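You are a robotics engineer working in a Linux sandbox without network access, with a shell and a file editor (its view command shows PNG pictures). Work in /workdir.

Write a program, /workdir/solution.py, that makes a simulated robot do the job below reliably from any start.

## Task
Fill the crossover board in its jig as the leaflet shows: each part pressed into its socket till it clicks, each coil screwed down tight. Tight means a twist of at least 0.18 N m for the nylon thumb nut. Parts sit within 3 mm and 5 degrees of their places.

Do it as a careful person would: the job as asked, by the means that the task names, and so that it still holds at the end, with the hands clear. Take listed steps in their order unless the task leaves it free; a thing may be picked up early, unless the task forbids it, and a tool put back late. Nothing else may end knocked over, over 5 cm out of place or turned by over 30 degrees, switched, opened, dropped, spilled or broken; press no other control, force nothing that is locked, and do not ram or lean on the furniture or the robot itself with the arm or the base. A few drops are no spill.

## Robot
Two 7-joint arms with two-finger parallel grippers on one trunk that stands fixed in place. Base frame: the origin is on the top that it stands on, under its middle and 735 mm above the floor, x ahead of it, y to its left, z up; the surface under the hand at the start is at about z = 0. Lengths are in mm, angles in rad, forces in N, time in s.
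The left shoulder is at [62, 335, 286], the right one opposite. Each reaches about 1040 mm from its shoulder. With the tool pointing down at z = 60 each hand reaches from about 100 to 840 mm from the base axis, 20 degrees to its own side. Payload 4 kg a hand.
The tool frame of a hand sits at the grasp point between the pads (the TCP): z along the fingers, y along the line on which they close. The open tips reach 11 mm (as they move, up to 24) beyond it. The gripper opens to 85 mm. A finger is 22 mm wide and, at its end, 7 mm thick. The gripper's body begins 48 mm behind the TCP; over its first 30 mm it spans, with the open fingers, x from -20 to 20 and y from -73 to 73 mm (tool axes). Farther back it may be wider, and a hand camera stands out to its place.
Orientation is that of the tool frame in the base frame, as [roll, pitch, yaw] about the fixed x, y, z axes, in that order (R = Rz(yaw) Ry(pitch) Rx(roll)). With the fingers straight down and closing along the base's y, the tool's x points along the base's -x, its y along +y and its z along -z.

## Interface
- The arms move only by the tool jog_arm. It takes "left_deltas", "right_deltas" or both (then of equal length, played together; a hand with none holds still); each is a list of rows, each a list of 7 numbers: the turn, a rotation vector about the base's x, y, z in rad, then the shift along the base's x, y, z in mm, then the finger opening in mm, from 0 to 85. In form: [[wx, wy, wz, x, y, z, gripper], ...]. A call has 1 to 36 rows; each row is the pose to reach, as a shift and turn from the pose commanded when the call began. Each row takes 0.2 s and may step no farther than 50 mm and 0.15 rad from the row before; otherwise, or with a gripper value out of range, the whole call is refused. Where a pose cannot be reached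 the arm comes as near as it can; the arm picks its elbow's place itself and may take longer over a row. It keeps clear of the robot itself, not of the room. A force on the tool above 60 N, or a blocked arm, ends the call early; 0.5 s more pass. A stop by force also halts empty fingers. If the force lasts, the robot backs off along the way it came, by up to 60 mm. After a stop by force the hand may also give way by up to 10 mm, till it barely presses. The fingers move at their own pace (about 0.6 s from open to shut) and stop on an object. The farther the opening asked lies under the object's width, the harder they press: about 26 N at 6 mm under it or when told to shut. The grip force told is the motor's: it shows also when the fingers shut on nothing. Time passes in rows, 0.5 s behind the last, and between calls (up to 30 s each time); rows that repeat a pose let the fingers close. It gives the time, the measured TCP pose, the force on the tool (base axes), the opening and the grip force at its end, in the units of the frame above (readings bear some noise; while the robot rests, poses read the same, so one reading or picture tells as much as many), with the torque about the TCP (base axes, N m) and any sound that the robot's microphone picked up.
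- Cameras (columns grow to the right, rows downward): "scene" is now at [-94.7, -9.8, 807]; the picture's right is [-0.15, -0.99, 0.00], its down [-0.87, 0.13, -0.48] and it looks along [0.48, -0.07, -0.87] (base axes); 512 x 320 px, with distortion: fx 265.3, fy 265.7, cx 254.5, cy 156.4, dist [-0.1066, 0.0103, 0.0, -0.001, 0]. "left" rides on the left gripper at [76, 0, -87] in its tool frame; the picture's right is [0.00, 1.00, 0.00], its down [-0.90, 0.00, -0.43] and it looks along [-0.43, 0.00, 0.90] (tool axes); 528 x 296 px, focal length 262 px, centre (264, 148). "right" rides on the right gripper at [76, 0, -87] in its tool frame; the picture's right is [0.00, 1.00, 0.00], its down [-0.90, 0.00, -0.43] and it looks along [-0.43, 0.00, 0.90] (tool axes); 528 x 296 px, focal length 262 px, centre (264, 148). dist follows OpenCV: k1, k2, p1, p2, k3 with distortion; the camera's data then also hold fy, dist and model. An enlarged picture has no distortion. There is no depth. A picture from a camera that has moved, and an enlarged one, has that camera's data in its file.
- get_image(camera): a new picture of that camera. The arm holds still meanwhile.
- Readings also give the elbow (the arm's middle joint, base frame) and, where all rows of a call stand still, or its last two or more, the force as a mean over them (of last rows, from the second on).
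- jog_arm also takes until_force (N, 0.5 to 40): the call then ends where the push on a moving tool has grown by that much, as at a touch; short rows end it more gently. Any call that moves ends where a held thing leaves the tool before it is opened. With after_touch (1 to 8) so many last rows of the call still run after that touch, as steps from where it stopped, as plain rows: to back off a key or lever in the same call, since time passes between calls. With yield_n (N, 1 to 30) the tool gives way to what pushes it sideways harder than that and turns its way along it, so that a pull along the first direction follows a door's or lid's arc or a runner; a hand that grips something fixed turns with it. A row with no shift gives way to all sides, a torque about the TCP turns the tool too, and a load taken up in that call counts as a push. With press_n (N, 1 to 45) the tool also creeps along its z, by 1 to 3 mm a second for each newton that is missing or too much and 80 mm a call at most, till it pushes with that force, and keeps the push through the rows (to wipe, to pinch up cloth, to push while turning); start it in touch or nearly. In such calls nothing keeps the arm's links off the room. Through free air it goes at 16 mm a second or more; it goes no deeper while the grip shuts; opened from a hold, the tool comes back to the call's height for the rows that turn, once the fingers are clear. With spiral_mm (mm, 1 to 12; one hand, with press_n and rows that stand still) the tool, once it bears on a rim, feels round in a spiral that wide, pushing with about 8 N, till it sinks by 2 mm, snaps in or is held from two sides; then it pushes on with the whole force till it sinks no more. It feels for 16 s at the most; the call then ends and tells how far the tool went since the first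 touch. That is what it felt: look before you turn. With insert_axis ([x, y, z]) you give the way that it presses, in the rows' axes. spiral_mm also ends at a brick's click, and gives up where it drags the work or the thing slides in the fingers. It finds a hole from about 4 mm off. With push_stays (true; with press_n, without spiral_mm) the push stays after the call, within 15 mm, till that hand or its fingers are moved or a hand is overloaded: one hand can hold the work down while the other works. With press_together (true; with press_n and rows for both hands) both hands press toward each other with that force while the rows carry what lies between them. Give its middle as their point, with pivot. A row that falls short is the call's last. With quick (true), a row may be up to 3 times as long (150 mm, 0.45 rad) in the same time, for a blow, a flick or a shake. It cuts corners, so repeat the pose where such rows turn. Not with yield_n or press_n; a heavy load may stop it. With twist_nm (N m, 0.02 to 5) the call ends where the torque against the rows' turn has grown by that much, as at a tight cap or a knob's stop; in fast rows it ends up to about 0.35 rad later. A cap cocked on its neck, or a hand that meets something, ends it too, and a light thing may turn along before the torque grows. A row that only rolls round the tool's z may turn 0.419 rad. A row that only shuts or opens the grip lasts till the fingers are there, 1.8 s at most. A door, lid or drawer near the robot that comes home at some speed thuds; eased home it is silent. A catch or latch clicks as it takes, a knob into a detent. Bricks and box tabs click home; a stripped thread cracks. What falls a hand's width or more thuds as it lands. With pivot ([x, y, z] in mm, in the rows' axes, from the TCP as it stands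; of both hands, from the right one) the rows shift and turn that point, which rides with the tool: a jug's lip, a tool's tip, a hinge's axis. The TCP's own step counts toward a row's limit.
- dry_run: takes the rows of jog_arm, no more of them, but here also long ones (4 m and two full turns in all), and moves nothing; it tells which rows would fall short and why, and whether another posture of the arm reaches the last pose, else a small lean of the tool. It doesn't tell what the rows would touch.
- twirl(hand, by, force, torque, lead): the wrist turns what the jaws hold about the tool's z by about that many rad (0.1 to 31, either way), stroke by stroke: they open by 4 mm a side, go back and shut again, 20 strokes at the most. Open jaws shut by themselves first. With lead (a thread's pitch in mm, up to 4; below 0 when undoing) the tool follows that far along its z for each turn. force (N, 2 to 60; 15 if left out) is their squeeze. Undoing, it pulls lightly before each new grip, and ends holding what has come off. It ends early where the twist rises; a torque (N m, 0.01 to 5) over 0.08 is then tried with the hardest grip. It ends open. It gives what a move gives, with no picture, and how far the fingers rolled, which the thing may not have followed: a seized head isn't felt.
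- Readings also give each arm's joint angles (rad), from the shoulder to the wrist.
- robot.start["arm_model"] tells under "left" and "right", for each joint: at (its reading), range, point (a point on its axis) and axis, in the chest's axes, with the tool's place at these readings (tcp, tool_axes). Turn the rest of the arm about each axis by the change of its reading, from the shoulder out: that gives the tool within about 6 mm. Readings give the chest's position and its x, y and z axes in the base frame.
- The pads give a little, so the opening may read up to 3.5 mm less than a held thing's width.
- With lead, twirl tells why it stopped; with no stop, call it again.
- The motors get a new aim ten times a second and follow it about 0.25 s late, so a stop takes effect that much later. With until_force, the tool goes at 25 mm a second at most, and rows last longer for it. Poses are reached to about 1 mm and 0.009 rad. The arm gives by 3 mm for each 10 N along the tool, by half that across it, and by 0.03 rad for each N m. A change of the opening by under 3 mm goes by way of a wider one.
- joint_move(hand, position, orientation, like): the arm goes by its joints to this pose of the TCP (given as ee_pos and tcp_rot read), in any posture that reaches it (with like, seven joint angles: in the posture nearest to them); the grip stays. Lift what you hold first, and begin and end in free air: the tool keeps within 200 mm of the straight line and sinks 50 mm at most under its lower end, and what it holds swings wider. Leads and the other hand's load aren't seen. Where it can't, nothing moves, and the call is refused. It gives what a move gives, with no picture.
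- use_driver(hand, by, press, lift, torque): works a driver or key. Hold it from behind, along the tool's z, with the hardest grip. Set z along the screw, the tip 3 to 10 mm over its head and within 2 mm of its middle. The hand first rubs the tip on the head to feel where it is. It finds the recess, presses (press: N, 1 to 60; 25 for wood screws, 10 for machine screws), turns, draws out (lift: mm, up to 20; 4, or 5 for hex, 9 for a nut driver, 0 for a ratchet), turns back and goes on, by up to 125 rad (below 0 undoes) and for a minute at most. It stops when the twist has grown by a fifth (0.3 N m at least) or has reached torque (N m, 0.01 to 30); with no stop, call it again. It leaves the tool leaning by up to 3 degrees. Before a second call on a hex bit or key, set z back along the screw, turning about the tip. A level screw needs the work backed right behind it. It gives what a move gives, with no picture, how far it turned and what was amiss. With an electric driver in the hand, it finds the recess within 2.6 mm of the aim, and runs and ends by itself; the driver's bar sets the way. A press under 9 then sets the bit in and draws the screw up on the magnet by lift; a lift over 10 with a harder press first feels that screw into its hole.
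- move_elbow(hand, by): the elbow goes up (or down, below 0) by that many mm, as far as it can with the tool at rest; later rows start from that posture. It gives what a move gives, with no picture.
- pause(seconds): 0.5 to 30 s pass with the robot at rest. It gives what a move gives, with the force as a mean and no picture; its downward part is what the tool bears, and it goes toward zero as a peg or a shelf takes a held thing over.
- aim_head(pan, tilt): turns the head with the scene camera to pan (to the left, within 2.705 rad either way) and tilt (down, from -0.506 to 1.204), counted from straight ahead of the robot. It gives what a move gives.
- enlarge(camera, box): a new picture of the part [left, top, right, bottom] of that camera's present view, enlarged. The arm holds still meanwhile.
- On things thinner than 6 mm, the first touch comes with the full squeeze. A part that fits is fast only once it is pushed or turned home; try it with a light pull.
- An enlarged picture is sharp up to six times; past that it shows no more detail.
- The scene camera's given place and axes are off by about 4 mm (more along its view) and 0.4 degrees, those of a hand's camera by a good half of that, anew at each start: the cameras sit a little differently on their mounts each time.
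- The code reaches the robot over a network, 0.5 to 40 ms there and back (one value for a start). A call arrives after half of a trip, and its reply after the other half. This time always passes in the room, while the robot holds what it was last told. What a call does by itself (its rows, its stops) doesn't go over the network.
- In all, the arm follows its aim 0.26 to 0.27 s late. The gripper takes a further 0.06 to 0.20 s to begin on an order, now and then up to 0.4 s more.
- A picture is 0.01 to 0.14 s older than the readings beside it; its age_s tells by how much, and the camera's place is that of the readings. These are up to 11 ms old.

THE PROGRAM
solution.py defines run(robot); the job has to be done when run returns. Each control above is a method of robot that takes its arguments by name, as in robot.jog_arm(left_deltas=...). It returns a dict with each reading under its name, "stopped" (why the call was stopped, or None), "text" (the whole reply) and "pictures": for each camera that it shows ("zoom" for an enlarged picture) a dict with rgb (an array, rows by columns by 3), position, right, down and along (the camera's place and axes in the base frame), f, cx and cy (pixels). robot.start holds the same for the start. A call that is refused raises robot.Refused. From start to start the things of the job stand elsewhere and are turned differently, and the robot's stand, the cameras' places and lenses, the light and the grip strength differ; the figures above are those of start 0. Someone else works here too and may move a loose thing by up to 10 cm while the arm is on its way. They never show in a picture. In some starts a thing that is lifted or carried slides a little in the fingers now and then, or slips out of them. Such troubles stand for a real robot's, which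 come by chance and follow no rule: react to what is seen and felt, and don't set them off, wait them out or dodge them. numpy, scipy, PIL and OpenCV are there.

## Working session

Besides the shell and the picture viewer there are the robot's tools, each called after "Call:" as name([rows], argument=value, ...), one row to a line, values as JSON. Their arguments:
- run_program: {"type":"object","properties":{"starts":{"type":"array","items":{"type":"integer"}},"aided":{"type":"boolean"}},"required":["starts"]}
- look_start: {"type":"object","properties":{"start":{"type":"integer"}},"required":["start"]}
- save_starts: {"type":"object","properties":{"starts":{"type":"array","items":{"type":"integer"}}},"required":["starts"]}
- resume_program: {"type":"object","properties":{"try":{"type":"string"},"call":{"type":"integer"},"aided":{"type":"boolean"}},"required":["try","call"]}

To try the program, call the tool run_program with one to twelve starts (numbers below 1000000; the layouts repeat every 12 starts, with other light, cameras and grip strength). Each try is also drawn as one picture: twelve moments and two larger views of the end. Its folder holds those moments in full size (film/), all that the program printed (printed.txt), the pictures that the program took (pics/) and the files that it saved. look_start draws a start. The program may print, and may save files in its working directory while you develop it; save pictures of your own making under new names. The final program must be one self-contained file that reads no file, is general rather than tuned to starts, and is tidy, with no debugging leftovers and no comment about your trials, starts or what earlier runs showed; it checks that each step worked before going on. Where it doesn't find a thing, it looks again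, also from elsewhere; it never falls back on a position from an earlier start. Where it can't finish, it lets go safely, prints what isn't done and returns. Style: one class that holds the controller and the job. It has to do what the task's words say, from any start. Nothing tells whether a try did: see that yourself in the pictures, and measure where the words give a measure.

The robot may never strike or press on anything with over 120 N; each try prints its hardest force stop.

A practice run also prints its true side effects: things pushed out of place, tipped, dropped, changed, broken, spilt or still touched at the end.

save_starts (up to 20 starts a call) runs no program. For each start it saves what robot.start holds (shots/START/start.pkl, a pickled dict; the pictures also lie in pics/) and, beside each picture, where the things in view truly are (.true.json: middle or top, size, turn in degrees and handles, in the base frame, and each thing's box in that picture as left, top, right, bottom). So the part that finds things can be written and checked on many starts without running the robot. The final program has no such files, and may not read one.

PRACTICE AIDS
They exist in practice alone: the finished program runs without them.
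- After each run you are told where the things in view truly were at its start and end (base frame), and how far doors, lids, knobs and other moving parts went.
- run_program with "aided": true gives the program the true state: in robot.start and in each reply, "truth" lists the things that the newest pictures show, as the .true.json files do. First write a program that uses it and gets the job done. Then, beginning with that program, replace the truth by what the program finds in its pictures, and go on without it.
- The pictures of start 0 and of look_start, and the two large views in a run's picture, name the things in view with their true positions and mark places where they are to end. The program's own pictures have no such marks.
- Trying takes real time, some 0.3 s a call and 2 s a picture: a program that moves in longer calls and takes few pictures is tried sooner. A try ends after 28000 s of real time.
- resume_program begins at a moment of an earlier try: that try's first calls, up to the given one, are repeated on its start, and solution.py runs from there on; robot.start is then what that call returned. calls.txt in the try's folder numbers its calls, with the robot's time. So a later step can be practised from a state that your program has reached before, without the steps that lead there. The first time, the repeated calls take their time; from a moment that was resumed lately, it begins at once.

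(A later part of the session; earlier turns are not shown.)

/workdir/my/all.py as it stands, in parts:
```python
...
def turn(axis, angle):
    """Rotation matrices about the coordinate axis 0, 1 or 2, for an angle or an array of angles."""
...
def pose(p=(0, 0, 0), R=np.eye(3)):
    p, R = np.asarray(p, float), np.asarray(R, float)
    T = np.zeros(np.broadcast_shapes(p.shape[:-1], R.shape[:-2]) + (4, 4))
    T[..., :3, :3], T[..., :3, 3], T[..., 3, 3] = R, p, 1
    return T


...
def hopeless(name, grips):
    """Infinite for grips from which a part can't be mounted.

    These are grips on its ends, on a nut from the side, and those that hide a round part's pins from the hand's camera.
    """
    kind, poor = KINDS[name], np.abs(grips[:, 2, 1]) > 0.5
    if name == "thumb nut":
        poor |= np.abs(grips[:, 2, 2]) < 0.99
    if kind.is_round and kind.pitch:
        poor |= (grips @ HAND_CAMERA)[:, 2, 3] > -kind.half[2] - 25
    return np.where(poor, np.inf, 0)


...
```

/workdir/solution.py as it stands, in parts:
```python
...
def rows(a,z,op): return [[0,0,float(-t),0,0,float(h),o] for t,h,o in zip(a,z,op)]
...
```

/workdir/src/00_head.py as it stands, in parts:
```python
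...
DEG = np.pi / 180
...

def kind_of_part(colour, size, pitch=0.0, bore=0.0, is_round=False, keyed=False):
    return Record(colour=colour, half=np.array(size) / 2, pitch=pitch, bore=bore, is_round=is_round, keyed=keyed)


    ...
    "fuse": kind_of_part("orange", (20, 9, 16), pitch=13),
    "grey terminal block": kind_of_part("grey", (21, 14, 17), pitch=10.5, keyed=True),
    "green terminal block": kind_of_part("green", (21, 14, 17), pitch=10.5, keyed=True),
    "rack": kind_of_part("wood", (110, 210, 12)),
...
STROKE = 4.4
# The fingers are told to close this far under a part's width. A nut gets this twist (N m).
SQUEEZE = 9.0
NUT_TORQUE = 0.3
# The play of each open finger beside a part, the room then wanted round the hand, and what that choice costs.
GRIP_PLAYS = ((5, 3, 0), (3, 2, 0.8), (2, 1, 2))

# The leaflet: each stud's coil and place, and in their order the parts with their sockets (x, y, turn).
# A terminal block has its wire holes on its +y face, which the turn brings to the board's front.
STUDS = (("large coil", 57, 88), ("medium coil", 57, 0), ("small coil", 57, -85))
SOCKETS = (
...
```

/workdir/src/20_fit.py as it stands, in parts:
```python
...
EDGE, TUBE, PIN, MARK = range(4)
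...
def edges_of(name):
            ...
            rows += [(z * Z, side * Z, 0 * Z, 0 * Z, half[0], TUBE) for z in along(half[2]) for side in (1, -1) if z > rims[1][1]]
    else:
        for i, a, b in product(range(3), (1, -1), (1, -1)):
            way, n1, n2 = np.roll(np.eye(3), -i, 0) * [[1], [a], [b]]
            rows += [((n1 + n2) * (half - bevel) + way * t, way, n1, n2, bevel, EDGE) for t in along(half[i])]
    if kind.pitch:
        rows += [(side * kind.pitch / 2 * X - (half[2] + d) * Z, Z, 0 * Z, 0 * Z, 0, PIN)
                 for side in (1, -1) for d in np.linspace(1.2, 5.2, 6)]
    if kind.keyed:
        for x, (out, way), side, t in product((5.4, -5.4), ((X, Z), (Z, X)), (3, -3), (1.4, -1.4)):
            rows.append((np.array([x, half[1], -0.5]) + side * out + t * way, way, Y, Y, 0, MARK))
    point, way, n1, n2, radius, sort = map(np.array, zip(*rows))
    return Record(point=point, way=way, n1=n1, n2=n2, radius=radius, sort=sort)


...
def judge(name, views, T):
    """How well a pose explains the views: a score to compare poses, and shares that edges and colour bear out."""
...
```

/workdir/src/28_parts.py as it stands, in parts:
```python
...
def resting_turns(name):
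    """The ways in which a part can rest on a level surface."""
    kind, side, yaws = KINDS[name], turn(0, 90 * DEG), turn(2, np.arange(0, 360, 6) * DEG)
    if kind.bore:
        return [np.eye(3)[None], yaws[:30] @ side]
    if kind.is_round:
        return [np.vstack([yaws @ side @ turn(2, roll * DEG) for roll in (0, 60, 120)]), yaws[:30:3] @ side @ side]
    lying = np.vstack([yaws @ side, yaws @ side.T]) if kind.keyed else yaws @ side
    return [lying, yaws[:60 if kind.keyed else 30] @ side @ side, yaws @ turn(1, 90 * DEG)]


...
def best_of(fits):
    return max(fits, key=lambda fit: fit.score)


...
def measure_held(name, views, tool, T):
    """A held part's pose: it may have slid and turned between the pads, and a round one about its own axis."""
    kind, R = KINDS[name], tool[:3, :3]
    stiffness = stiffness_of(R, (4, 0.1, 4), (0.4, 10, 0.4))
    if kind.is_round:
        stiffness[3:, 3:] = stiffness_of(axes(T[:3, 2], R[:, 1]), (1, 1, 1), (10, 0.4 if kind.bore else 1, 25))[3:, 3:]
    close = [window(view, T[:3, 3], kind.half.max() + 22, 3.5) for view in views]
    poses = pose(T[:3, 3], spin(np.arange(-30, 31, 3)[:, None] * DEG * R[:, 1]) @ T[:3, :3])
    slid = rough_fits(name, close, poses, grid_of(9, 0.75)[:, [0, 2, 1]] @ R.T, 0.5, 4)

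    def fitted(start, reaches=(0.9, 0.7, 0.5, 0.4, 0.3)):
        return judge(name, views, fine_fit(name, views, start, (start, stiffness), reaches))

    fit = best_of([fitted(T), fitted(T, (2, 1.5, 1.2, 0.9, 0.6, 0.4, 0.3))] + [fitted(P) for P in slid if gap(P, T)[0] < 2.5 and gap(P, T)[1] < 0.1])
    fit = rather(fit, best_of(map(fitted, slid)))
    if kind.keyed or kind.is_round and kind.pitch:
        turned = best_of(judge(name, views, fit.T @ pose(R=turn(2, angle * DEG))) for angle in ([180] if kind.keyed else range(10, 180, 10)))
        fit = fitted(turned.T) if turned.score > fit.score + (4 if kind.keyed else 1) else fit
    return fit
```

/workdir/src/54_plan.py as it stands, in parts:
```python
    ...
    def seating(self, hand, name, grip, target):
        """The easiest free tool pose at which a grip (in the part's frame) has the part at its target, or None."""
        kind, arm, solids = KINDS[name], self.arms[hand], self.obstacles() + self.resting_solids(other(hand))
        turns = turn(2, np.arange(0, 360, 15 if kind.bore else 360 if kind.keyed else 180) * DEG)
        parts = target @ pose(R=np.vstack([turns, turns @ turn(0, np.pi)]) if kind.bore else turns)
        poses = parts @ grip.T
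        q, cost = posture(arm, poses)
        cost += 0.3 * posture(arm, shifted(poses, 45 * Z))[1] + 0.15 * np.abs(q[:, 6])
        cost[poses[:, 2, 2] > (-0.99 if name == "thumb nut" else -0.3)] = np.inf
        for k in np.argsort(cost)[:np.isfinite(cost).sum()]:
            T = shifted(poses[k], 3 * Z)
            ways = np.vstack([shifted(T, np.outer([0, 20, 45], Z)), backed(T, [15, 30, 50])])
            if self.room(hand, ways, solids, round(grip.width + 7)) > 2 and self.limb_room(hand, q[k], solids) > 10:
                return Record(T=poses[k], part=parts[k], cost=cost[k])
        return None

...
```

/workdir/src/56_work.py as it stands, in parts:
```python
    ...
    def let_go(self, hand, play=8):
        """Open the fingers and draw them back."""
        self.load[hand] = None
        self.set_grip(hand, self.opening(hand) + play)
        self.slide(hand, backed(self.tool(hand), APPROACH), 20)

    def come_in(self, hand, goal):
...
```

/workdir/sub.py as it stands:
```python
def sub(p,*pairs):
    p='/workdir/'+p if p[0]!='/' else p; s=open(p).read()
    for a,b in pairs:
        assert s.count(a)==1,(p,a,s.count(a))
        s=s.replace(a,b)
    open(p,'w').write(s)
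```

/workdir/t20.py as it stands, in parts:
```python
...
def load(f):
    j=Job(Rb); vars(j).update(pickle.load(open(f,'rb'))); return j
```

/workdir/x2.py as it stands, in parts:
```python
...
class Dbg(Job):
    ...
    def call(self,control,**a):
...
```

```bash
cd /workdir; cat src/25_colour.py src/27_scene.py
```

```text
# ---------------------------------------------------------------- finding things by their colours

def new_view(rgb, f, centre, T, blinds=()):
    return Record(rgb=rgb, f=f, centre=np.array(centre, float), T=T, blinds=list(blinds), tensor=None, colours=None)


def plan_view(views, x, y, level, scale=1.0):
    """Views taken from one place, joined and redrawn as if the camera looked straight down."""
    eye = views[0].T[:3, 3]
    plan = new_view(None, scale * (eye[2] - level), scale * np.array([y[1] - eye[1], x[1] - eye[0]]),
                    pose(eye, axes(-Z, -Y)), views[0].blinds)
    points = on_level(plan, np.stack(np.meshgrid(*(np.arange(int(scale * np.ptp(r))) for r in (y, x))), -1), level)
    points = points.astype(np.float32)
    rgb, depth = np.zeros(points.shape, np.float32), np.zeros(points.shape[:2], np.float32)
    for view in views:
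        pixels = project(view, points)
        inside = np.minimum(pixels, np.array(view.rgb.shape[1::-1]) - 1 - pixels).min(-1)
        shrink = pixels_per_mm(view, points.mean((0, 1))) / scale
        tile = sample(cv2.GaussianBlur(view.rgb, (0, 0), max(0.1, 0.4 * (shrink - 1))), pixels).astype(np.float32) + 1
        shared = (inside > 2) & (depth > 2)
        if shared.sum() > 500:
            tile *= np.median(rgb[shared] / tile[shared], axis=0)
        rgb[inside > depth] = tile[inside > depth]
        depth = np.maximum(depth, inside)
    plan.rgb, plan.seen = np.clip(rgb, 0, 255).astype(np.uint8), depth > 1
    plan.rgb[~plan.seen] = np.median(plan.rgb[plan.seen], axis=0) if plan.seen.any() else 100
    return plan


def silhouette(view, solids):
    """The pixels that these solids cover."""
    mask = np.zeros(view.rgb.shape[:2], np.uint8)
    for s in solids:
        points = skin(s, s.half[0] / 2 if s.is_round else 2 * s.half.max())
        points = points[(points - view.T[:3, 3]) @ view.T[:3, 2] > 10]
        if len(points) > 2:
            pixels = np.clip(project(view, points), -20000, 20000)
            cv2.fillConvexPoly(mask, cv2.convexHull(np.rint(pixels).astype(np.int32)), 1)
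    return mask > 0


def colour_map(view, colour):
    """Where a picture has a colour, from 0 to 1. White, grey and black are told against the table."""
    if view.colours is None:
        rgb = cv2.GaussianBlur(view.rgb.astype(np.float32) / 255, (0, 0), 0.7) + 0.004
        hue, saturation, value = cv2.split(cv2.cvtColor(rgb, cv2.COLOR_RGB2HSV))
        plain = (saturation < 0.35) & (value > 0.05) & ~silhouette(view, view.blinds)
        table = np.median(rgb[plain], axis=0) if plain.mean() > 0.05 else np.full(3, 0.4, np.float32)
        hue, saturation, value = cv2.split(cv2.cvtColor(rgb * (table.mean() / table * TABLE_TINT) ** 0.8, cv2.COLOR_RGB2HSV))
        step = max(1, round(4 * view.f / abs(view.T[2, 3])))
        coarse = np.where(plain, np.maximum(value, 0.5 * table.max()), table.max())[::step, ::step]
        ground = cv2.medianBlur(np.clip(coarse * 255, 1, 255).astype(np.uint8), 29) / np.float32(255)
        light = value / cv2.resize(ground, value.shape[::-1])
        maps = {name: ((hue - low) % 360 < (high - low) % 360) & (least < saturation) & (saturation <= most) & (light > 0.22)
                for name, (low, high, least, most) in HUES.items()}
        maps["white"] = (saturation < 0.25) & (value > np.minimum(1.5 * value / light, 0.95))
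        maps["black"] = (saturation * light < 0.25) * np.clip(3 - 5 * light, 0, 1)
        maps["table"] = (saturation < 0.3) & (light > 0.35) & (light < 1.25)
        maps["coil"] = np.maximum(maps["black"], maps["orange"])
        maps["grey"] = (saturation < 0.25) * np.clip(3 * light - 2.2, 0, 1)
        view.colours = {name: (255 * np.float32(m)).astype(np.uint8) for name, m in maps.items()}
    return view.colours[colour] / np.float32(255)


def peaks_of(image, least, apart):
    """The pixels of an image's local maxima, the highest first."""
    rows, columns = np.nonzero((image >= cv2.dilate(image, np.ones((5, 5)))) & (image > least))
    found = []
    for k in np.argsort(-image[rows, columns]):
        if all(np.hypot(columns[k] - u, rows[k] - v) > apart for u, v in found):
            found.append((columns[k], rows[k]))
    return found


def enclosure(plan, free, near, far):
    """From how many sides sharp edges, between two distances away, face each pixel."""
    tensor, total = cv2.resize(edge_tensor(plan), None, fx=0.5, fy=0.5, interpolation=cv2.INTER_AREA), 0
    free = cv2.resize(cv2.erode(free.astype(np.uint8), np.ones((5, 5))), tensor.shape[1::-1])
    offsets = 2 * np.stack(np.meshgrid(*[np.arange(-(far // 2) - 1, far // 2 + 2)] * 2), -1)
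    for normal in turn(2, np.arange(6) * 30 * DEG)[:, :2, 0].astype(np.float32):
        edges = cv2.GaussianBlur(np.clip(edge_strength(tensor, normal) - 0.25, 0, 1), (0, 0), 0.7)
        edges = np.where(free, edges, 0.45).astype(np.float32)
        for way in (normal, -normal):
            out, across = offsets @ way, offsets @ [way[1], -way[0]]
            ray = ((near <= out) & (out <= far) & (np.abs(across) < 3)).astype(np.uint8)
            total = total + cv2.dilate(edges, ray, borderType=cv2.BORDER_REPLICATE)
    return cv2.resize(cv2.GaussianBlur(total / 12, (0, 0), 1), plan.rgb.shape[1::-1])


def spots_in(plan, covered):
    """Spots of a part's size in a plan view at one pixel to the mm: colour, place and strength."""
    free, spots = plan.seen & ~covered, []
    taken = np.zeros(free.shape, np.uint8)
    small, large = enclosure(plan, free, 4, 19), enclosure(plan, free, 14, 36)
    for colour in ("black", "yellow", "blue", "red", "green", "orange", "white", "grey"):
        mask, coil = colour_map(plan, colour) * free * (taken == 0), colour == "black"
        strength = cv2.GaussianBlur(mask, (0, 0), 11 if coil else 5) * (large if coil else small)
        if colour == "grey":
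            others = cv2.GaussianBlur(np.maximum(taken, colour_map(plan, "wood")), (0, 0), 7)
            strength = small * np.clip(2 * cv2.GaussianBlur(mask, (0, 0), 4), 0, 1) * np.clip(1.1 - 2.2 * others, 0, 1)
        lone = cv2.blur(mask, (91, 91)) < (1 if colour == "grey" else 0.75 if coil else 0.3)
        for u, v in peaks_of(strength * lone, 0.55 if colour == "grey" else 0.4 if coil else 0.3, 34 if coil else 21):
            place = on_level(plan, (u, v), 20 if coil else 10)
            spots.append(Record(name=None, colour="coil" if coil else colour, place=place, strength=float(strength[v, u]), failures=0))
            own = colour_map(plan, "coil") + colour_map(plan, "wood") if coil else colour_map(plan, colour)
            own = cv2.dilate(cv2.morphologyEx((own > 0.5).astype(np.uint8), cv2.MORPH_CLOSE, np.ones((9, 9))), np.ones((5, 5)))
            taken |= cv2.circle(np.zeros_like(taken), (int(u), int(v)), 42 if coil else 24, 1, -1) & own
    return spots


def patches_of(plan, mask, least):
    """The connected patches of a mask that have at least so many pixels, the largest first."""
    mask = cv2.morphologyEx(mask.astype(np.uint8), cv2.MORPH_CLOSE, np.ones((7, 7)))
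    count, labels, stats, _ = cv2.connectedComponentsWithStats(cv2.morphologyEx(mask, cv2.MORPH_OPEN, np.ones((9, 9))))
    return [labels == k for k in 1 + np.argsort(-stats[1:, cv2.CC_STAT_AREA]) if stats[k, cv2.CC_STAT_AREA] >= least]


def fit_silhouette(plan, corners, evidence, place, angles):
    """The pose on the table at which a convex body with these corners covers the most evidence."""
    sums = np.pad(np.cumsum(evidence, axis=1), ((0, 0), (1, 0))).astype(np.float32)
    rows = np.arange(len(sums), dtype=float)

    def standing(v):
        return pose((v[0], v[1], place[2]), turn(2, v[2] / 150))

    def lack(v):
        hull = cv2.convexHull(project(plan, placed(standing(v), corners)).astype(np.float32))[:, 0]
        a, b = hull, np.roll(hull, 1, axis=0)
        share = (rows[:, None] - a[:, 1]) / (b[:, 1] - a[:, 1] + 1e-6)
        cross = np.where((share >= 0) & (share <= 1), a[:, 0] + share * (b[:, 0] - a[:, 0]), np.nan)
        hit = np.isfinite(cross).any(1)
        if not hit.any():
            return 0.0
        ends = np.stack([np.nanmin(cross[hit], 1), np.nanmax(cross[hit], 1)], 1) + 0.5
        return -float(np.diff(sample(sums, np.stack([ends, rows[hit, None] + 0 * ends], -1))).sum())

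    starts = [np.array([place[0], place[1], 150 * angle]) for angle in angles]
    fits = [minimize(lack, v, method="Nelder-Mead", options=dict(initial_simplex=v + 20 * np.eye(4, 3), xatol=0.3, fatol=5))
            for v in starts]
    return standing(min(fits, key=lambda fit: fit.fun).x)


def patch_place(plan, patch, level):
    """The middle of a patch, and the direction across its longer side."""
    middle, size, angle = cv2.minAreaRect(np.argwhere(patch)[:, ::-1].astype(np.float32))
    angle = -(angle + 90 * (size[0] < size[1])) * DEG
    return on_level(plan, middle, level), (angle + np.pi / 2) % np.pi - np.pi / 2


# ---------------------------------------------------------------- the board and what stands round it

def board_solids(T):
    """The board with its sockets and studs, and the cleats of its jig."""
    floor, face = -SOCKET_LEVEL, -SOCKET_HEIGHT
    solids = [block((-74, 94), (-139, 139), (floor, face), T)]
    for (outer, inward), side in product(((-87, 1), (107, -1)), (1, -1)):
        solids += [block((outer, outer + 40 * inward), (139 * side, 152 * side), (floor, floor + 9), T),
                   block((outer, outer + 13 * inward), (112 * side, 152 * side), (floor, floor + 9), T)]
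    for name, x, y, angle in SOCKETS:
        length, width = KINDS[name].pitch / 2 + 4.5, KINDS[name].half[1].clip(4, 6)
        solids.append(block((-length, length), (-width, width), (face, 0), T @ pose((x, y, 0), turn(2, angle * DEG))))
    for name, x, y in STUDS:
        solids.append(block((x - 3, x + 3), (y - 3, y + 3), (face, face + 2 * KINDS[name].half[2] + STUD_EXCESS), T, True))
    return solids


def leaflet_solids(T):
    """The two leaves of the tent that the leaflet forms."""
    front, back, ridge = LEAFLET[::2]
    return [solid(T @ pose((foot + ridge) * [0.5, 0, 0.5], axes(ridge - foot, X)), (3, -foot[1], np.linalg.norm(ridge - foot) / 2))
            for foot in (front, back)]


def find_board(plan):
    """The board's rough pose, or None."""
    teal = colour_map(plan, "teal")
    for patch in patches_of(plan, teal > 0.5, 25000):
        middle, angle = patch_place(plan, patch, SOCKET_LEVEL - SOCKET_HEIGHT)
        corners = np.array(list(product((-70, 90), (-135, 135), [-SOCKET_HEIGHT])), float)
        return fit_silhouette(plan, corners, 2 * np.float32(patch) - 1, middle + [-10, 0, SOCKET_HEIGHT], [angle])
    return None


def find_leaflet(plan, covered):
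    """The leaflet's pose, or None: it is the large bright patch beyond the board."""
    value = plan.rgb.min(-1)
    free = plan.seen & ~covered
    bright = (value > np.sqrt(np.prod(np.percentile(value[free], (55, 98))))) & free
    bright = cv2.morphologyEx(bright.astype(np.uint8), cv2.MORPH_OPEN, np.ones((3, 3)))
    for patch in patches_of(plan, cv2.morphologyEx(bright, cv2.MORPH_CLOSE, np.ones((13, 13))), 25000):
        rows, columns = np.nonzero(patch)
        if rows.min() < 10:
            filled = cv2.fillConvexPoly(np.zeros(patch.shape, np.float32), cv2.convexHull(np.c_[columns, rows]), 1)
            low = rows > rows.max() - 50
            foot = on_level(plan, (np.mean(np.percentile(columns[low], (1, 99))), rows.max()), 0)
            return fit_silhouette(plan, LEAFLET, (2 * filled - 1) * free, foot + [96, 0, 0], [-0.1, 0.1])
    return None


def find_wooden(plan, covered):
    """The racks and cartons in a plan view, each with the evidence for it."""
    wood = cv2.morphologyEx(colour_map(plan, "wood") * (plan.seen & ~covered), cv2.MORPH_CLOSE, np.ones((9, 9)))
    depth = cv2.distanceTransform(np.pad(wood > 0.5, 1).astype(np.uint8), cv2.DIST_L2, 3)[1:-1, 1:-1]
    found = []
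    for u, v in peaks_of(cv2.GaussianBlur(depth, (0, 0), 9), 30, 130):
        name = "carton" if depth[v, u] > 66 else "rack"
        height = KINDS[name].half[2]
        middle = np.r_[on_level(plan, (u, v), 1.4 * height)[:2], height]
        if any(distance_to(part_solids(other.name, other.T), middle) < 20 for other in found):
            continue
        coarse, fine = (window(plan, middle, 270, scale) for scale in (0.5, 1))
        poses = pose(middle, turn(2, np.arange(-45, 46, 3) * DEG))
        fits = [judge(name, [fine], lying_fit(name, [fine], T, (6, 5, 4, 3, 2, 1.5)))
                for T in rough_fits(name, [coarse], poses, grid_of(64, 4), 3, 3)]
        best = max(fits, key=lambda fit: fit.score)
        if best.edges > (0.42 if name == "carton" else 0.55) and best.colour > 0.4:
            found.append(Record(name=name, T=best.T, score=best.score))
    return found


def ring_places():
    return np.vstack([placed(pose((x, y, 0), turn(2, angle * DEG)), np.outer((-0.5, 0.5), KINDS[name].pitch * X))
                      for name, x, y, angle in SOCKETS])


def find_rings(view, board):
    """The pixels of the sockets' gold rings, near where the board's rough pose puts them; nan if not seen."""
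    rings, scale, corner = ring_places(), 4, np.array([-90, -160])
    grid = np.stack(np.meshgrid(*(c + np.arange(n * scale) / scale for c, n in zip(corner, (140, 320))), [0]), -1)
    points = placed(board, grid.reshape(-1, 3)).reshape(grid.shape[:2] + (3,))
    gold = cv2.remap(view.rgb @ np.float32([0.5, 0.5, -0.7]), project(view, points).astype(np.float32), None, cv2.INTER_CUBIC)
    radius = np.hypot(*np.meshgrid(*[np.arange(-13, 14) / scale] * 2))
    match = cv2.matchTemplate(gold, np.float32(np.exp(-((radius - 1.9) / 0.7) ** 2)), cv2.TM_CCOEFF_NORMED)
    match = np.pad(match, 13)
    loose, reach, best = cv2.dilate(np.maximum(match, 0) ** 2, np.ones((7, 7))), 22 * scale, (0, None)
    for angle in np.arange(-3, 3.1, 0.5) * DEG:
        at = np.rint(((rings @ turn(2, angle).T)[:, :2] - corner) * scale).astype(int)
        total = sum(loose[v - reach:v + reach, u - reach:u + reach] for u, v in at)
        _, score, _, shift = cv2.minMaxLoc(cv2.blur(total, (5, 5)))
        best = max(best, (score, at + shift - reach), key=lambda pair: pair[0])
    pixels = np.full((len(rings), 2), np.nan)
    for k, (u, v) in enumerate(best[1] if best[0] > 4 else ()):
        _, score, _, (i, j) = cv2.minMaxLoc(match[v - 7:v + 8, u - 7:u + 8])
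        if score > 0.6 and 0 < min(i, j) and max(i, j) < 14:
            u, v = u + i - 7, v + j - 7
            fine = [(a - c) / (2 * (a + c - 2 * b)) for a, b, c in (match[v, u - 1:u + 2], match[v - 1:v + 2, u])]
            pixels[k] = project(view, placed(board, [np.r_[corner + np.add((u, v), fine) / scale, 0]]))[0]
    pixels[hidden(view.blinds, placed(board, rings), view.T[:3, 3], 4)] = np.nan
    return pixels


def nudged(T, v):
    """A pose shifted by v[:3] and turned by v[3:] thousandths of a rad, in its own frame."""
    return T @ pose(v[:3], spin(v[3:] / 1000))


def calibrate(sightings, board):
    """The board's pose and how each camera is off its given place, from sightings (camera, view, ring pixels)."""
    cameras, rings = sorted({camera for camera, _, _ in sightings}), ring_places()
    board = pose(np.r_[board[:2, 3], SOCKET_LEVEL], board[:3, :3])
    spread = np.vstack([[30, 30, 0.15, 1, 1, 50]] + [[3, 3, 3, 5, 5, 5]] * len(cameras) + [[0.12] * 3 + [0.5] * 3] * len(sightings))

    def misses(x):
        x, result = x.reshape(-1, 6), [x / spread.ravel()]
        points = placed(nudged(board, x[0]), rings)
        for (camera, view, pixels), jitter in zip(sightings, x[1 + len(cameras):]):
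            T = nudged(nudged(view.T, x[1 + cameras.index(camera)]), jitter)
            result.append(np.nan_to_num(project(Record(T=T, f=view.f, centre=view.centre), points) - pixels).ravel() / 0.08)
        return np.concatenate(result)

    x = np.zeros(spread.size)
    for loss in ("linear", "soft_l1"):
        x = least_squares(misses, x, loss=loss, f_scale=2, x_scale=spread.ravel(), ftol=1e-4).x
    x = x.reshape(-1, 6)
    return nudged(board, x[0]), {camera: nudged(np.eye(4), v) for camera, v in zip(cameras, x[1:])}
```

```bash
cd /workdir; python - <<'EOF'
from sub import sub
sub('src/00_head.py',
 ('is_round=False, keyed=False):','is_round=False, takes_wires=False):'),
 ('is_round=is_round, keyed=keyed)','is_round=is_round, takes_wires=takes_wires)'),
 ('"grey", (21, 14, 17), pitch=10.5, keyed=True)','"grey", (21, 14, 17), pitch=10.5, takes_wires=True)'),
 ('"green", (21, 14, 17), pitch=10.5, keyed=True)','"green", (21, 14, 17), pitch=10.5, takes_wires=True)'),
 ("# A terminal block has its wire holes on its +y face, which the turn brings to the board's front.\n",''),
 ('''# The fingers are told to close this far under a part's width. A nut gets this twist (N m).
SQUEEZE = 9.0
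NUT_TORQUE = 0.3
''','''# The fingers are told to close this far under a part's width.
SQUEEZE = 9.0
# The twists (N m) tried on a nut in turn, for fingers that slip on it; all are over the 0.18 that is asked for.
NUT_TORQUES = (0.3, 0.27, 0.24, 0.24, 0.24)
'''))
sub('src/20_fit.py',
 ('''    if kind.keyed:
        for x, (out, way), side, t in product((5.4, -5.4), ((X, Z), (Z, X)), (3, -3), (1.4, -1.4)):
            rows.append((np.array([x, half[1], -0.5]) + side * out + t * way, way, Y, Y, 0, MARK))
''','''    if kind.takes_wires:
        for face, x, (out, way), side, t in product((Y, -Y), (5.4, -5.4), ((X, Z), (Z, X)), (3, -3), (1.4, -1.4)):
            rows.append((face * half + [x, 0, -0.5] + side * out + t * way, way, face, face, 0, MARK))
'''))
sub('src/28_parts.py',
 ('''    lying = np.vstack([yaws @ side, yaws @ side.T]) if kind.keyed else yaws @ side
    return [lying, yaws[:60 if kind.keyed else 30] @ side @ side, yaws @ turn(1, 90 * DEG)]
''','''    return [yaws @ side, yaws[:30] @ side @ side, yaws @ turn(1, 90 * DEG)]
'''),
 ('''    if kind.keyed or kind.is_round and kind.pitch:
        turned = best_of(judge(name, views, fit.T @ pose(R=turn(2, angle * DEG))) for angle in ([180] if kind.keyed else range(10, 180, 10)))
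        fit = fitted(turned.T) if turned.score > fit.score + (4 if kind.keyed else 1) else fit
''','''    if kind.is_round and kind.pitch:
        turned = best_of(judge(name, views, fit.T @ pose(R=turn(2, angle * DEG))) for angle in range(10, 180, 10))
        fit = fitted(turned.T) if turned.score > fit.score + 1 else fit
'''))
sub('src/54_plan.py',('15 if kind.bore else 360 if kind.keyed else 180','15 if kind.bore else 180'))
sub('src/56_work.py',
 ('''        self.load[hand] = None
        for _ in range(4):
            reply = self.call("twirl", hand=hand, by=12, lead=1.0, torque=NUT_TORQUE)
''','''        for torque in NUT_TORQUES:
            reply = self.call("twirl", hand=hand, by=10, lead=1.0, force=45, torque=torque)
'''))
EOF
grep -n "keyed" src/*.py; cat src/*.py x2.py > solution.py; python -m pyflakes solution.py 2>&1 | head; python -c "import solution"; cp -r src src_ctx7
```

```text
python3.13: No module named pyflakes
```

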